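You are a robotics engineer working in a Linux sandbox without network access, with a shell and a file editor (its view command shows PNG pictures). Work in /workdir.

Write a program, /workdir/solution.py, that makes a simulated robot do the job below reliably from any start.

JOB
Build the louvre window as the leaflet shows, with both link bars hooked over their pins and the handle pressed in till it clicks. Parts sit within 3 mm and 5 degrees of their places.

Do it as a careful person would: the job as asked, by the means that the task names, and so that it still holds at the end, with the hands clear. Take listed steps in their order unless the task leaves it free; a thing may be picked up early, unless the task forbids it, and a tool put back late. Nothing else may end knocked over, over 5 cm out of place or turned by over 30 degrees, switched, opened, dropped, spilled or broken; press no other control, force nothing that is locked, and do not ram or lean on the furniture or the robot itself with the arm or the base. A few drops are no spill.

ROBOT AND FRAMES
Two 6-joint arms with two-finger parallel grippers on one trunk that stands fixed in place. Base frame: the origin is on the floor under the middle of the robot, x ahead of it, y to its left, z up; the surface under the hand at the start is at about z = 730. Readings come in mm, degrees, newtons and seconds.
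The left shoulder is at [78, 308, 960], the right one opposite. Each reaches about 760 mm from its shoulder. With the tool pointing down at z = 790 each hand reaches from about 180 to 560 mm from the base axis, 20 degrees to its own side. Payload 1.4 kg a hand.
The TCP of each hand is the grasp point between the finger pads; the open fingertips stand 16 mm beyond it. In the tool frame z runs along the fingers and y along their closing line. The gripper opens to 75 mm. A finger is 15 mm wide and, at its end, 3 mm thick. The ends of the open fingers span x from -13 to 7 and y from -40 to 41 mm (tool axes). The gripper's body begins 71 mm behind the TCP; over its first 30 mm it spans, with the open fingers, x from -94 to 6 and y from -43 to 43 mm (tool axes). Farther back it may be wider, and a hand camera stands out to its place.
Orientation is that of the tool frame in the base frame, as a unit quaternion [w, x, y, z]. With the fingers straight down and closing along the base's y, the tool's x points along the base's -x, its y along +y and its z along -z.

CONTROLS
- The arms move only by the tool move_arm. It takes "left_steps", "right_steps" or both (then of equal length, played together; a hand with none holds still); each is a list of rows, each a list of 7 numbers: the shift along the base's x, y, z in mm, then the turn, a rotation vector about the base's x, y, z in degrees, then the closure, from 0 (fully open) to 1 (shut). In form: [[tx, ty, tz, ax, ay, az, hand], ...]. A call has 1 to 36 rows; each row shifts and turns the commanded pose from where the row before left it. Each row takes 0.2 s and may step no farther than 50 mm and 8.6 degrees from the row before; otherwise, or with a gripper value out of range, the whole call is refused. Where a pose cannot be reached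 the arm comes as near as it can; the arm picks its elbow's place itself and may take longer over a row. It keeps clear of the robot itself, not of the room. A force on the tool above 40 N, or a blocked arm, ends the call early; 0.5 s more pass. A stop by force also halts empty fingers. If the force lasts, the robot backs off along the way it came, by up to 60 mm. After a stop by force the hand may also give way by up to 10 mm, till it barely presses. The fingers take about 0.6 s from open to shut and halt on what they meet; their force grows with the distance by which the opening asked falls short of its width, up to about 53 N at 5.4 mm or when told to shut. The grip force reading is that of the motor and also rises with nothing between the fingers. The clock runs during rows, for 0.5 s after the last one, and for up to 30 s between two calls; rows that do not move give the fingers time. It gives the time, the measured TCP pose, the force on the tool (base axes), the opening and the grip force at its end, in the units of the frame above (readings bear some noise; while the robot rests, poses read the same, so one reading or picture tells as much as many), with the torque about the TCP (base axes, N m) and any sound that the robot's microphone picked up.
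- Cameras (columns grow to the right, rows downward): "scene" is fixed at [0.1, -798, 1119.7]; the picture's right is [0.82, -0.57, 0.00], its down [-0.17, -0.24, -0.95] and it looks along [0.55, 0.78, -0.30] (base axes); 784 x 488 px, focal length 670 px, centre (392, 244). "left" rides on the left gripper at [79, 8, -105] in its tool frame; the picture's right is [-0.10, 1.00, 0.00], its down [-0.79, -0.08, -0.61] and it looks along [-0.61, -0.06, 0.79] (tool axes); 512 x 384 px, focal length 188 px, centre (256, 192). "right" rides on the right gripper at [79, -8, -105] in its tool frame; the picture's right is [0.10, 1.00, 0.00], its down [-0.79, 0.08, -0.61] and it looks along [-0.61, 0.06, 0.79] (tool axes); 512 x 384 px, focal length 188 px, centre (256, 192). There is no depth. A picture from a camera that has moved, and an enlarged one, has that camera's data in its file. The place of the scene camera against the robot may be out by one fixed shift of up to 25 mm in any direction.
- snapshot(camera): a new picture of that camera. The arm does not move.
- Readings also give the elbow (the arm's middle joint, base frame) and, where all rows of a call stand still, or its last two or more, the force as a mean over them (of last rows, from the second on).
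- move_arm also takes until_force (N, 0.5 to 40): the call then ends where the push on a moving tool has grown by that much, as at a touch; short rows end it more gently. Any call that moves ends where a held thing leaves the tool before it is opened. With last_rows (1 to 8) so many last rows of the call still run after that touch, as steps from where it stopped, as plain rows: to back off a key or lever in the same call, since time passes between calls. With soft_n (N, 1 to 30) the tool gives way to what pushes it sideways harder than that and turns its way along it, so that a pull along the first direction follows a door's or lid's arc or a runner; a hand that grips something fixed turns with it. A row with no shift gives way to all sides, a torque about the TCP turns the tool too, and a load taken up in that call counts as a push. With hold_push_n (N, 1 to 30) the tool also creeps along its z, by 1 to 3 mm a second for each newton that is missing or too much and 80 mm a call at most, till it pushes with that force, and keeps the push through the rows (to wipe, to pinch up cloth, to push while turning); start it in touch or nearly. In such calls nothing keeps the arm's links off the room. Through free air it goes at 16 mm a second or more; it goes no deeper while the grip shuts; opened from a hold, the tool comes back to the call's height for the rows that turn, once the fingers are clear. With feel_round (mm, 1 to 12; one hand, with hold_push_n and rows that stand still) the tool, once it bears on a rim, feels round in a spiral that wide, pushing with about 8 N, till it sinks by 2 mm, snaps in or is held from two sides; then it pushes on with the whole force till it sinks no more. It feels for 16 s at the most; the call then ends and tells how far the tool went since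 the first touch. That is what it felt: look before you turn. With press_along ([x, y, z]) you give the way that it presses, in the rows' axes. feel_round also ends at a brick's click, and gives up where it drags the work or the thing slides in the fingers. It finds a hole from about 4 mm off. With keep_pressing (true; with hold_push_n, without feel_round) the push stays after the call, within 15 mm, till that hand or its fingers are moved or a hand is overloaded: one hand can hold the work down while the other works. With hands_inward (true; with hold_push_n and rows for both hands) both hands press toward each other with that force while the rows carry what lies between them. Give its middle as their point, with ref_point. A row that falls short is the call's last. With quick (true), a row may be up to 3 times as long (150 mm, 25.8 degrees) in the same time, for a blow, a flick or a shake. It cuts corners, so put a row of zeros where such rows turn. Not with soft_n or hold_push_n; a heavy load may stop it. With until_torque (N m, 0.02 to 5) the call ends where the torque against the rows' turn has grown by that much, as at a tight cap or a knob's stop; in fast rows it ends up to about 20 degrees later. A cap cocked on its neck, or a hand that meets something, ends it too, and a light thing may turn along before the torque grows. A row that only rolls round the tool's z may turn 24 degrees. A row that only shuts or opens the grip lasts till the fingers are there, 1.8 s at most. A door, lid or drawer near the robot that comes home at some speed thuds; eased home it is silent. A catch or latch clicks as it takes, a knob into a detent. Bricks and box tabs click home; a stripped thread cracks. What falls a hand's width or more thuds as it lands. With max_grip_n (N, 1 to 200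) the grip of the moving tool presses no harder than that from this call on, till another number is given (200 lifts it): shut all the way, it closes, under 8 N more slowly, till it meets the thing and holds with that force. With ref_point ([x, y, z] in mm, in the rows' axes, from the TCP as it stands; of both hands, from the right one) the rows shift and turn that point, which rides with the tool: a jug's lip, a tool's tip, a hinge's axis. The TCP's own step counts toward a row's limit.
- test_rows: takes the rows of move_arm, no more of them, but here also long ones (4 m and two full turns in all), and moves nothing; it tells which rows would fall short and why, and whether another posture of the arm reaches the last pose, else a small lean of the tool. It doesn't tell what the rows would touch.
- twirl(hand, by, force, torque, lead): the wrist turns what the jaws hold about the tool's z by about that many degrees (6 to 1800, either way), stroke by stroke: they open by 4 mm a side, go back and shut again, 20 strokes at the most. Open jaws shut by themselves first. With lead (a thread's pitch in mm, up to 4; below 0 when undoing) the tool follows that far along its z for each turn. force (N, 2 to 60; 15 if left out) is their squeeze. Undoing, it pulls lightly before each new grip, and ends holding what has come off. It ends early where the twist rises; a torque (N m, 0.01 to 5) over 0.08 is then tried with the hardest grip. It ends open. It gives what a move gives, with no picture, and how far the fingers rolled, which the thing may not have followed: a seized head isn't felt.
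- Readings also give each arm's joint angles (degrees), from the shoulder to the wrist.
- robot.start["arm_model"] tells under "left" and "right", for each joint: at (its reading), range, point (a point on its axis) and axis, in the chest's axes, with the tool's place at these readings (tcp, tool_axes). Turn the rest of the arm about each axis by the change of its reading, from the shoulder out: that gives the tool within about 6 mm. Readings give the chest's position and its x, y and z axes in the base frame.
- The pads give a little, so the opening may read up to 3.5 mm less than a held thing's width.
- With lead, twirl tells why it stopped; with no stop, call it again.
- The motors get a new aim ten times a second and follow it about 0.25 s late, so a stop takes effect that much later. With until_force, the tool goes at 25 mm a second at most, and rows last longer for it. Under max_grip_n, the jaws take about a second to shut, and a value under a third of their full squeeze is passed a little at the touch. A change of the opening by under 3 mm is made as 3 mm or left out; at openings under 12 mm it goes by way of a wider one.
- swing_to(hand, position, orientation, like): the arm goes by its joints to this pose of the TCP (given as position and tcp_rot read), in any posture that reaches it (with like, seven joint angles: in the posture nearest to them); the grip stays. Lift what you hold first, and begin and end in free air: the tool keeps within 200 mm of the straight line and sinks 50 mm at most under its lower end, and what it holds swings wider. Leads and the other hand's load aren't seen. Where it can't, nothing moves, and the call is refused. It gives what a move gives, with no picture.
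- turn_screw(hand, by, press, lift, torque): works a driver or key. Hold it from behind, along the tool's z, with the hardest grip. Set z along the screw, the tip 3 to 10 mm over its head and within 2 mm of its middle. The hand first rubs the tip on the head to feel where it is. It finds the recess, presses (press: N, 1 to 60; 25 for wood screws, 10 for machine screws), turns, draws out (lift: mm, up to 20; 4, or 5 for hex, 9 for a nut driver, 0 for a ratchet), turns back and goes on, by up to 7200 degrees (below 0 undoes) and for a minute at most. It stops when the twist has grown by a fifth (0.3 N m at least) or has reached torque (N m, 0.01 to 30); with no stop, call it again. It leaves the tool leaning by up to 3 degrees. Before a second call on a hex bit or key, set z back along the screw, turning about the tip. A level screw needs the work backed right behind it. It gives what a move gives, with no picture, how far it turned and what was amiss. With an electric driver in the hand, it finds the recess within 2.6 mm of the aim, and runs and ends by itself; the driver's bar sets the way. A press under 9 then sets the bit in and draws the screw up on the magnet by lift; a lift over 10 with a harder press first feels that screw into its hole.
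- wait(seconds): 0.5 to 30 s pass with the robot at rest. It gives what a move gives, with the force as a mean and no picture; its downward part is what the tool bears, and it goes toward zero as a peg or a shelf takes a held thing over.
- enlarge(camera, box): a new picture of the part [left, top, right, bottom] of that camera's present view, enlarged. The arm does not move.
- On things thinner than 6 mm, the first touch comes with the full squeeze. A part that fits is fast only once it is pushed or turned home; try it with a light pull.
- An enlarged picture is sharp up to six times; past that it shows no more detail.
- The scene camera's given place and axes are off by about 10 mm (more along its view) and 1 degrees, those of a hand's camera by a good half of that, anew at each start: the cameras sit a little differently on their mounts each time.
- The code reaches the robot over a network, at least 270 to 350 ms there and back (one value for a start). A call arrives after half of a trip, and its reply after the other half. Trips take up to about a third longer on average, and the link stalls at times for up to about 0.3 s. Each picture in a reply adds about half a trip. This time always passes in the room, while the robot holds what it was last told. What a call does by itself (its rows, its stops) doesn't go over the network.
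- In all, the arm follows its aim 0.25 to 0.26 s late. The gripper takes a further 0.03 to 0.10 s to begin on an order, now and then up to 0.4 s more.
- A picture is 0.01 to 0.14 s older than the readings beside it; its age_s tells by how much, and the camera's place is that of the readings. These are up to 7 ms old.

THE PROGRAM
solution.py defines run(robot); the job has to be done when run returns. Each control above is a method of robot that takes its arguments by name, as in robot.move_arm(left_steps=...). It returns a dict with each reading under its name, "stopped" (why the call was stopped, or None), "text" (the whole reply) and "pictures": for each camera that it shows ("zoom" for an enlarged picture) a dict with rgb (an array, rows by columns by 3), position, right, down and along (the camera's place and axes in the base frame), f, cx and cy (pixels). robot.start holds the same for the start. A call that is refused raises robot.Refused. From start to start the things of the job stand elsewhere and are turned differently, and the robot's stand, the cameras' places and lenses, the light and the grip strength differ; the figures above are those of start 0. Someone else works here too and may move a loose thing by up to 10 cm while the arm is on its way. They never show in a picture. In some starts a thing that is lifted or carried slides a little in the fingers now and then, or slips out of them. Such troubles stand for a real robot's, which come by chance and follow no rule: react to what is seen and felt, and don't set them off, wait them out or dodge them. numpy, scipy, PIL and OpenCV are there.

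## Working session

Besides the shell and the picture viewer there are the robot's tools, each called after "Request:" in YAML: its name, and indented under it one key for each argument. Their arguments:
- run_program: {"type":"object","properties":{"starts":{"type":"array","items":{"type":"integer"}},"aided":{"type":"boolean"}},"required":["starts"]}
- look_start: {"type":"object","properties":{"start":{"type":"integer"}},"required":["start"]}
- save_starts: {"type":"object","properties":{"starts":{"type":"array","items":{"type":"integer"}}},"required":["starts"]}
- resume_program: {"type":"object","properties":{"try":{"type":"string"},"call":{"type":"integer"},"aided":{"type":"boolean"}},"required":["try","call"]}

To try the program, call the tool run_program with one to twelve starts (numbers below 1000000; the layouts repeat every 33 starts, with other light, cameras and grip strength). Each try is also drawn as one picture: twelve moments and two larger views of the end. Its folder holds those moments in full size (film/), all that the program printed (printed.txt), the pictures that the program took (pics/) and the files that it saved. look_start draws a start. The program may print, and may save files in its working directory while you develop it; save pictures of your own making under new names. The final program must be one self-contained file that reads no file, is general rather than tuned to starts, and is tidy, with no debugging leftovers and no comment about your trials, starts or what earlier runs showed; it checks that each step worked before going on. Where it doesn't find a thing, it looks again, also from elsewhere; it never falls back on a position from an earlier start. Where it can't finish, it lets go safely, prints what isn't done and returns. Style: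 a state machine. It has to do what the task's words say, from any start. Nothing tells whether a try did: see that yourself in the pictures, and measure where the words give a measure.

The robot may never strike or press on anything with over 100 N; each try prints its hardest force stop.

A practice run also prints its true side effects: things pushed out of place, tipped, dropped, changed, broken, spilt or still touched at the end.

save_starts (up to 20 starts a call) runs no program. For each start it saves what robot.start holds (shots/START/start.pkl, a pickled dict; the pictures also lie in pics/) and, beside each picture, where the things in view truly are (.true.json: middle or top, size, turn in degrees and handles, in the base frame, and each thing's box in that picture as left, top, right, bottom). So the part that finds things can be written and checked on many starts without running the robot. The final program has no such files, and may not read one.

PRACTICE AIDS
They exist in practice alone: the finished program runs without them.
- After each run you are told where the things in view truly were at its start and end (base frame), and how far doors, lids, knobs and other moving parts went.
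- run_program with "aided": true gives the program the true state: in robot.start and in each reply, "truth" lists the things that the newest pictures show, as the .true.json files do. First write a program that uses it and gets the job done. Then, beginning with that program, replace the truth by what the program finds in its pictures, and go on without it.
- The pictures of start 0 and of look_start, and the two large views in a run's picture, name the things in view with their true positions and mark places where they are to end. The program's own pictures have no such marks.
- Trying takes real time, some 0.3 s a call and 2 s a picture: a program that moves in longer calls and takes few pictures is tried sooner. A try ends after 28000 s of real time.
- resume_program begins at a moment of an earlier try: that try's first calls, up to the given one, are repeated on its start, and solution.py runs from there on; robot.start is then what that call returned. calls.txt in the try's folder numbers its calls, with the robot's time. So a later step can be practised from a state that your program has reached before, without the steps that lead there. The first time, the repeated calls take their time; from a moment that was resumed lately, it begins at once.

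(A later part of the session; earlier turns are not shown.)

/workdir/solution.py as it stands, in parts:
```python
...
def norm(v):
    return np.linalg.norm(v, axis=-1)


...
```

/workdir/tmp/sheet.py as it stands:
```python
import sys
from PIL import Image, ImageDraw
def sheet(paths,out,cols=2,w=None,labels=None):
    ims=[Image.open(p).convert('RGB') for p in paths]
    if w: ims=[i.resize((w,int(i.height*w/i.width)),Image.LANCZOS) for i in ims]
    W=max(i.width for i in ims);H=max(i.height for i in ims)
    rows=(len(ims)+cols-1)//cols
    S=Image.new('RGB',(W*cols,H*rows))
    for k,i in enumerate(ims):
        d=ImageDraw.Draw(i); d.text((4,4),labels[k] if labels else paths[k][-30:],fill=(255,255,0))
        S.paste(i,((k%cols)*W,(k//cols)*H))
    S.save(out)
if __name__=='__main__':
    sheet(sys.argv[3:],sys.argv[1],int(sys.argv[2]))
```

```bash
cd /workdir
cat > tmp/meas.py <<'E'
import numpy as np
R={
1142:"425 123 -88|337 120 -89,425 123 -88,512 126 -89|422 230 92,516 19 -88,510 232 92,334 227 92,340 14 -88,428 16 -88|422 239 -88,428 7 -88|384 -17 0",
1122:"416 44 -86|505 49 -86,416 45 -86,328 39 -87|423 -62 -86,511 -57 -86,497 156 94,335 -68 -86,410 151 94,322 145 94|424 -71 -86,410 159 -86|381 -97 0",
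1124:"434 39 -97|346 50 -97,434 40 -98,522 28 -98|507 -78 -97,448 145 83,420 -66 -97,333 -55 -97,361 156 83|450 154 -97,419 -75 82|372 -93 0",
1126:"350 145 -92|263 148 -92,350 145 -92,438 142 -92|347 38 -92,267 255 88,355 251 88,434 35 -92,442 248 88,259 42 -92|355 260 -92,346 30 -92|302 8 0",
1127:"464 49 -85|552 58 -85,464 49 -85,376 40 -85|367 147 95,474 -57 -85,387 -66 -85,562 -48 -85|454 164 -84,475 -66 -84|434 -93 0",
1128:"421 39 -87|333 32 -86,422 38 -87,509 45 -87|327 140 93,340 -73 -87,516 -63 -87,503 150 94,428 -68 -87,415 145 93|428 -77 -86,414 153 -86|386 -103 0",
1132:"360 -4 -8|372 83 -8,362 -4 -8,350 -92 -8|255 10 172,243 -78 172,478 69 -8,455 -106 -7,466 -18 -8,266 97 172|247 11 -8,474 -20 -7|492 -66 0",
1137:"379 97 -89|291 94 -89,378 96 -89,466 98 -89|381 -10 -87,376 203 91,288 201 91,293 -12 -89,469 -8 -88,464 205 91|382 -18 -88,376 212 91|338 -43 0",
1146:"387 75 -90|299 75 -90,387 75 -90,474 76 -90|299 182 90,475 -31 -90,475 182 90,387 -31 -90,299 -31 -90,387 182 90|387 191 90,387 -40 -90|343 -64 0",
1147:"453 150 -87|541 154 -87,366 146 -87,453 151 -87|360 252 93,370 39 -87,448 257 93,458 43 -87,546 47 -87,536 260 93|447 265 -88,459 35 -87|416 9 0",
1148:"476 38 -92|388 40 -91,475 38 -91,564 36 -91|561 -71 -92,567 142 88,478 145 88,473 -68 -92,385 -66 -91,391 147 88|472 -77 -91,479 152 -91|428 -99 0",
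1150:"400 104 -92|313 106 -92,401 104 -92,488 102 -91|491 208 88,404 210 88,310 0 -92,398 -3 -92,316 213 88,486 -5 -92|404 219 89,397 -11 -92|353 -34 0"}
SEATS=[[(0,y) for y in(-88,0,88)],[(s*106.75,y) for s in(-1,1) for y in(-88,0,88)],[(-115.3,0),(115.3,0)],[(139,-44)]]
for k,s in R.items():
    g=[np.array([p.split() for p in x.split(',')],float) for x in s.split('|')]; F=g[0][0]; a=np.radians(F[2])
    M=np.array([[np.cos(a),-np.sin(a)],[np.sin(a),np.cos(a)]]); out=[]
    for n,(P,S) in enumerate(zip(g[1:],SEATS)):
        d=np.linalg.norm(((P[:,:2]-F[:2])@M)[:,None]-np.array(S),axis=2)
        assert len(set(d.argmin(1)))==len(P)
        out.append('%d: %.1fmm %d deg'%(len(P),d.min(1).max(),0 if n==3 else np.abs((P[:,2]-F[2]+90)%180-90).max()))
    print(k,*out,sep=' | ')
E
python tmp/meas.py; cmp solution.py final_046.py && echo same; grep -l "Not done" runs/047_*/printed.txt; grep -n "clicks" solution.py
python tmp/sheet.py tmp/s1.png 3 $(ls runs/047_start1124/pics/*_{left,right}.png | sort -t/ -k4 -n | tail -24 | sed -n '7,12p') $(ls runs/047_start1127/pics/*_{left,right}.png | sort -t/ -k4 -n | tail -24 | sed -n '7,12p')
```

```text
1142 | 3: 0.9mm 1 deg | 6: 1.1mm 0 deg | 2: 1.3mm 0 deg | 1: 1.9mm 0 deg
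1122 | 3: 1.7mm 1 deg | 6: 1.5mm 0 deg | 2: 2.0mm 0 deg | 1: 1.1mm 0 deg
1124 | 3: 1.0mm 1 deg | 5: 1.4mm 0 deg | 2: 2.0mm 1 deg | 1: 1.5mm 0 deg
1126 | 3: 0.9mm 0 deg | 6: 1.4mm 0 deg | 2: 1.0mm 0 deg | 1: 0.9mm 0 deg
1127 | 3: 1.4mm 0 deg | 4: 2.0mm 0 deg | 2: 1.0mm 1 deg | 1: 1.7mm 0 deg
1128 | 3: 2.4mm 1 deg | 6: 1.5mm 1 deg | 2: 1.5mm 1 deg | 1: 1.9mm 0 deg
1132 | 3: 2.4mm 0 deg | 6: 2.0mm 1 deg | 2: 1.6mm 1 deg | 1: 1.0mm 0 deg
1137 | 3: 1.5mm 0 deg | 6: 1.7mm 2 deg | 2: 1.0mm 1 deg | 1: 0.6mm 0 deg
1146 | 3: 1.4mm 0 deg | 6: 0.8mm 0 deg | 2: 0.7mm 0 deg | 1: 0.0mm 0 deg
1147 | 3: 1.1mm 0 deg | 6: 1.4mm 0 deg | 2: 0.1mm 1 deg | 1: 0.4mm 0 deg
1148 | 3: 1.1mm 1 deg | 6: 1.8mm 1 deg | 2: 1.6mm 1 deg | 1: 0.9mm 0 deg
1150 | 3: 1.4mm 1 deg | 6: 1.9mm 0 deg | 2: 1.0mm 1 deg | 1: 1.9mm 0 deg
same
1116:        self.clicks = 0
1209:        self.clicks += bool(re.search("snap|click", str(reply.get("heard"))))
2355:        """Lowers the part all the way and presses on it: the handle till it clicks, the others till they are down."""
2356:        kind, part, clicks = step.kind, arm.held, self.clicks
2360:            if self.clicks > clicks if kind is HANDLES else self.height(part, step) < 3:
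```

View /workdir/tmp/s1.png

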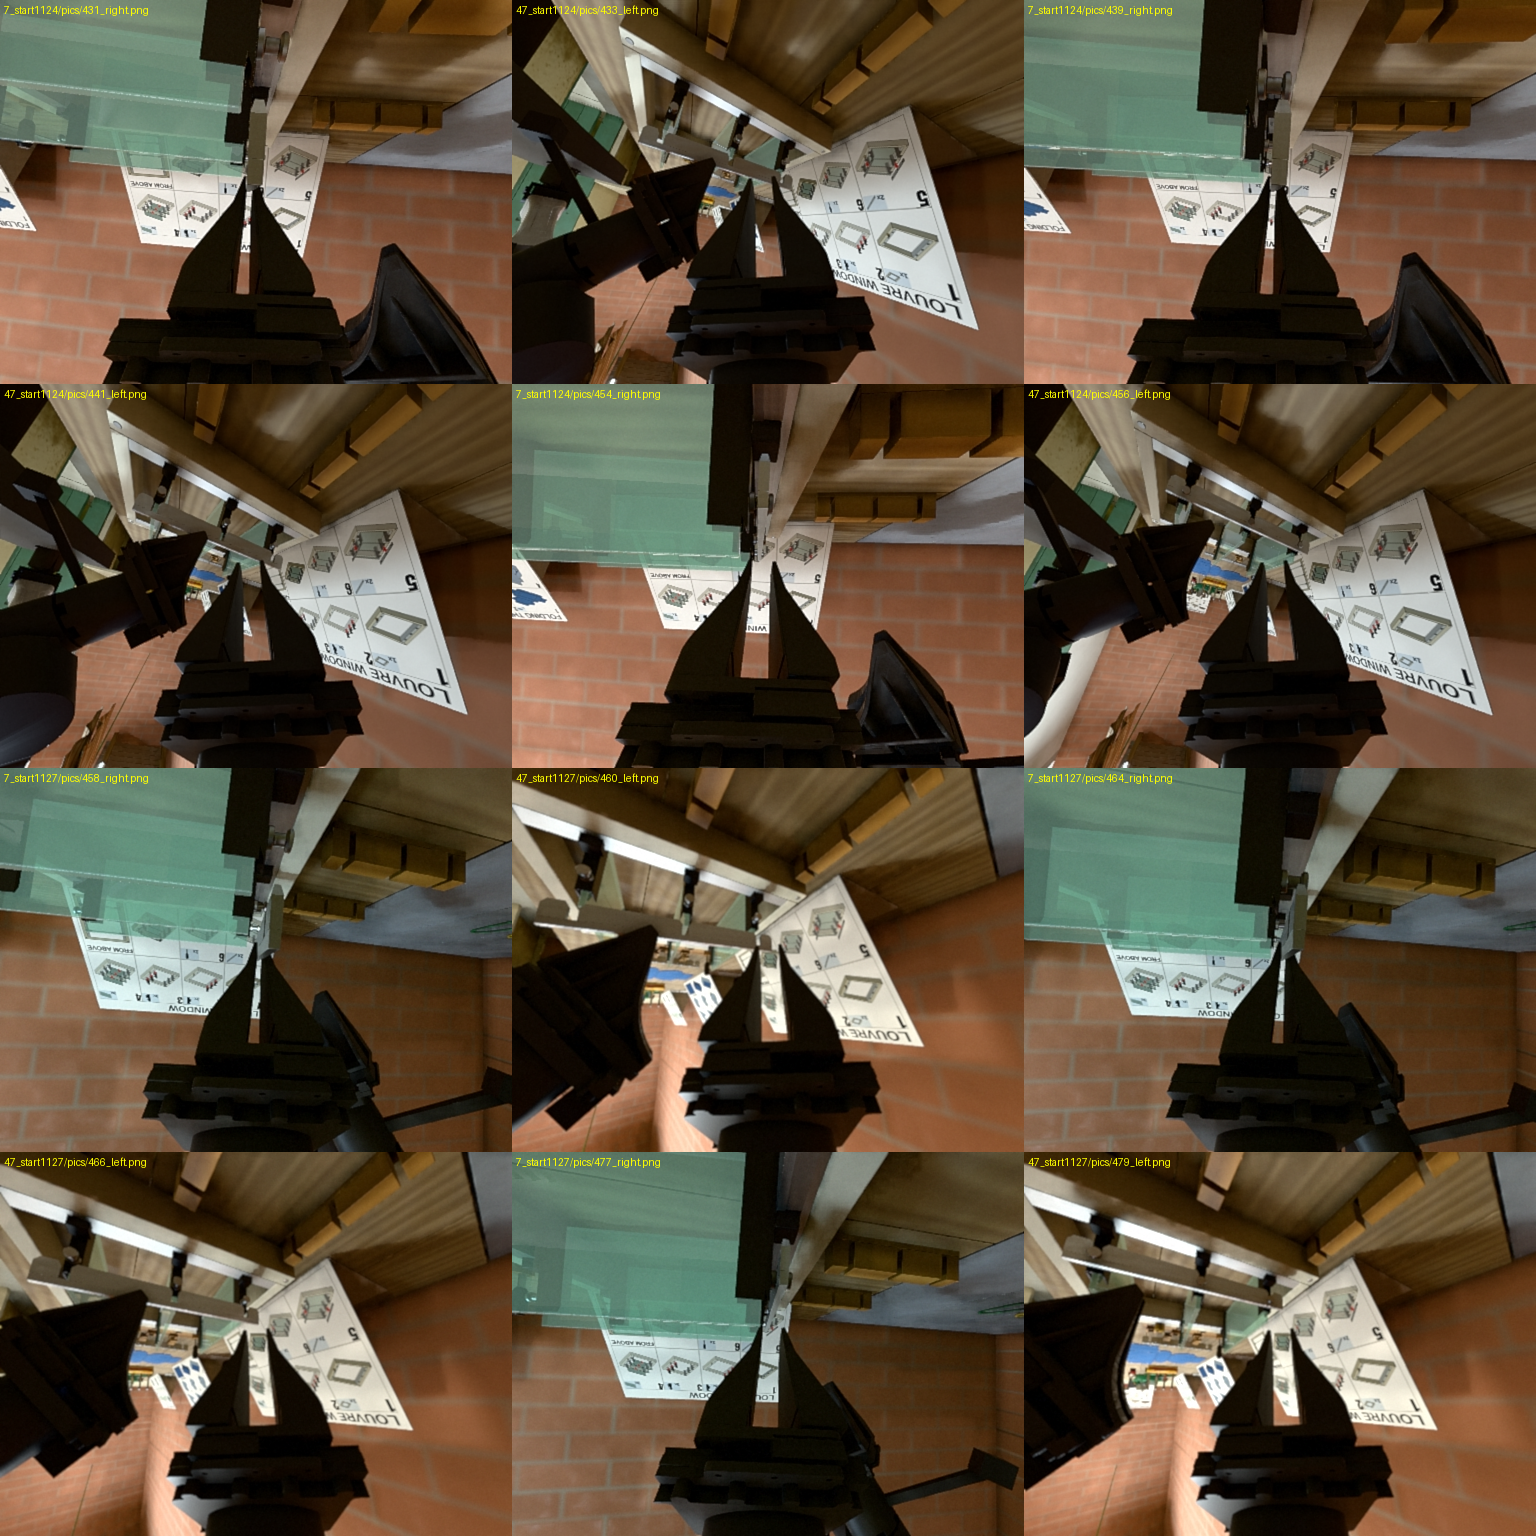

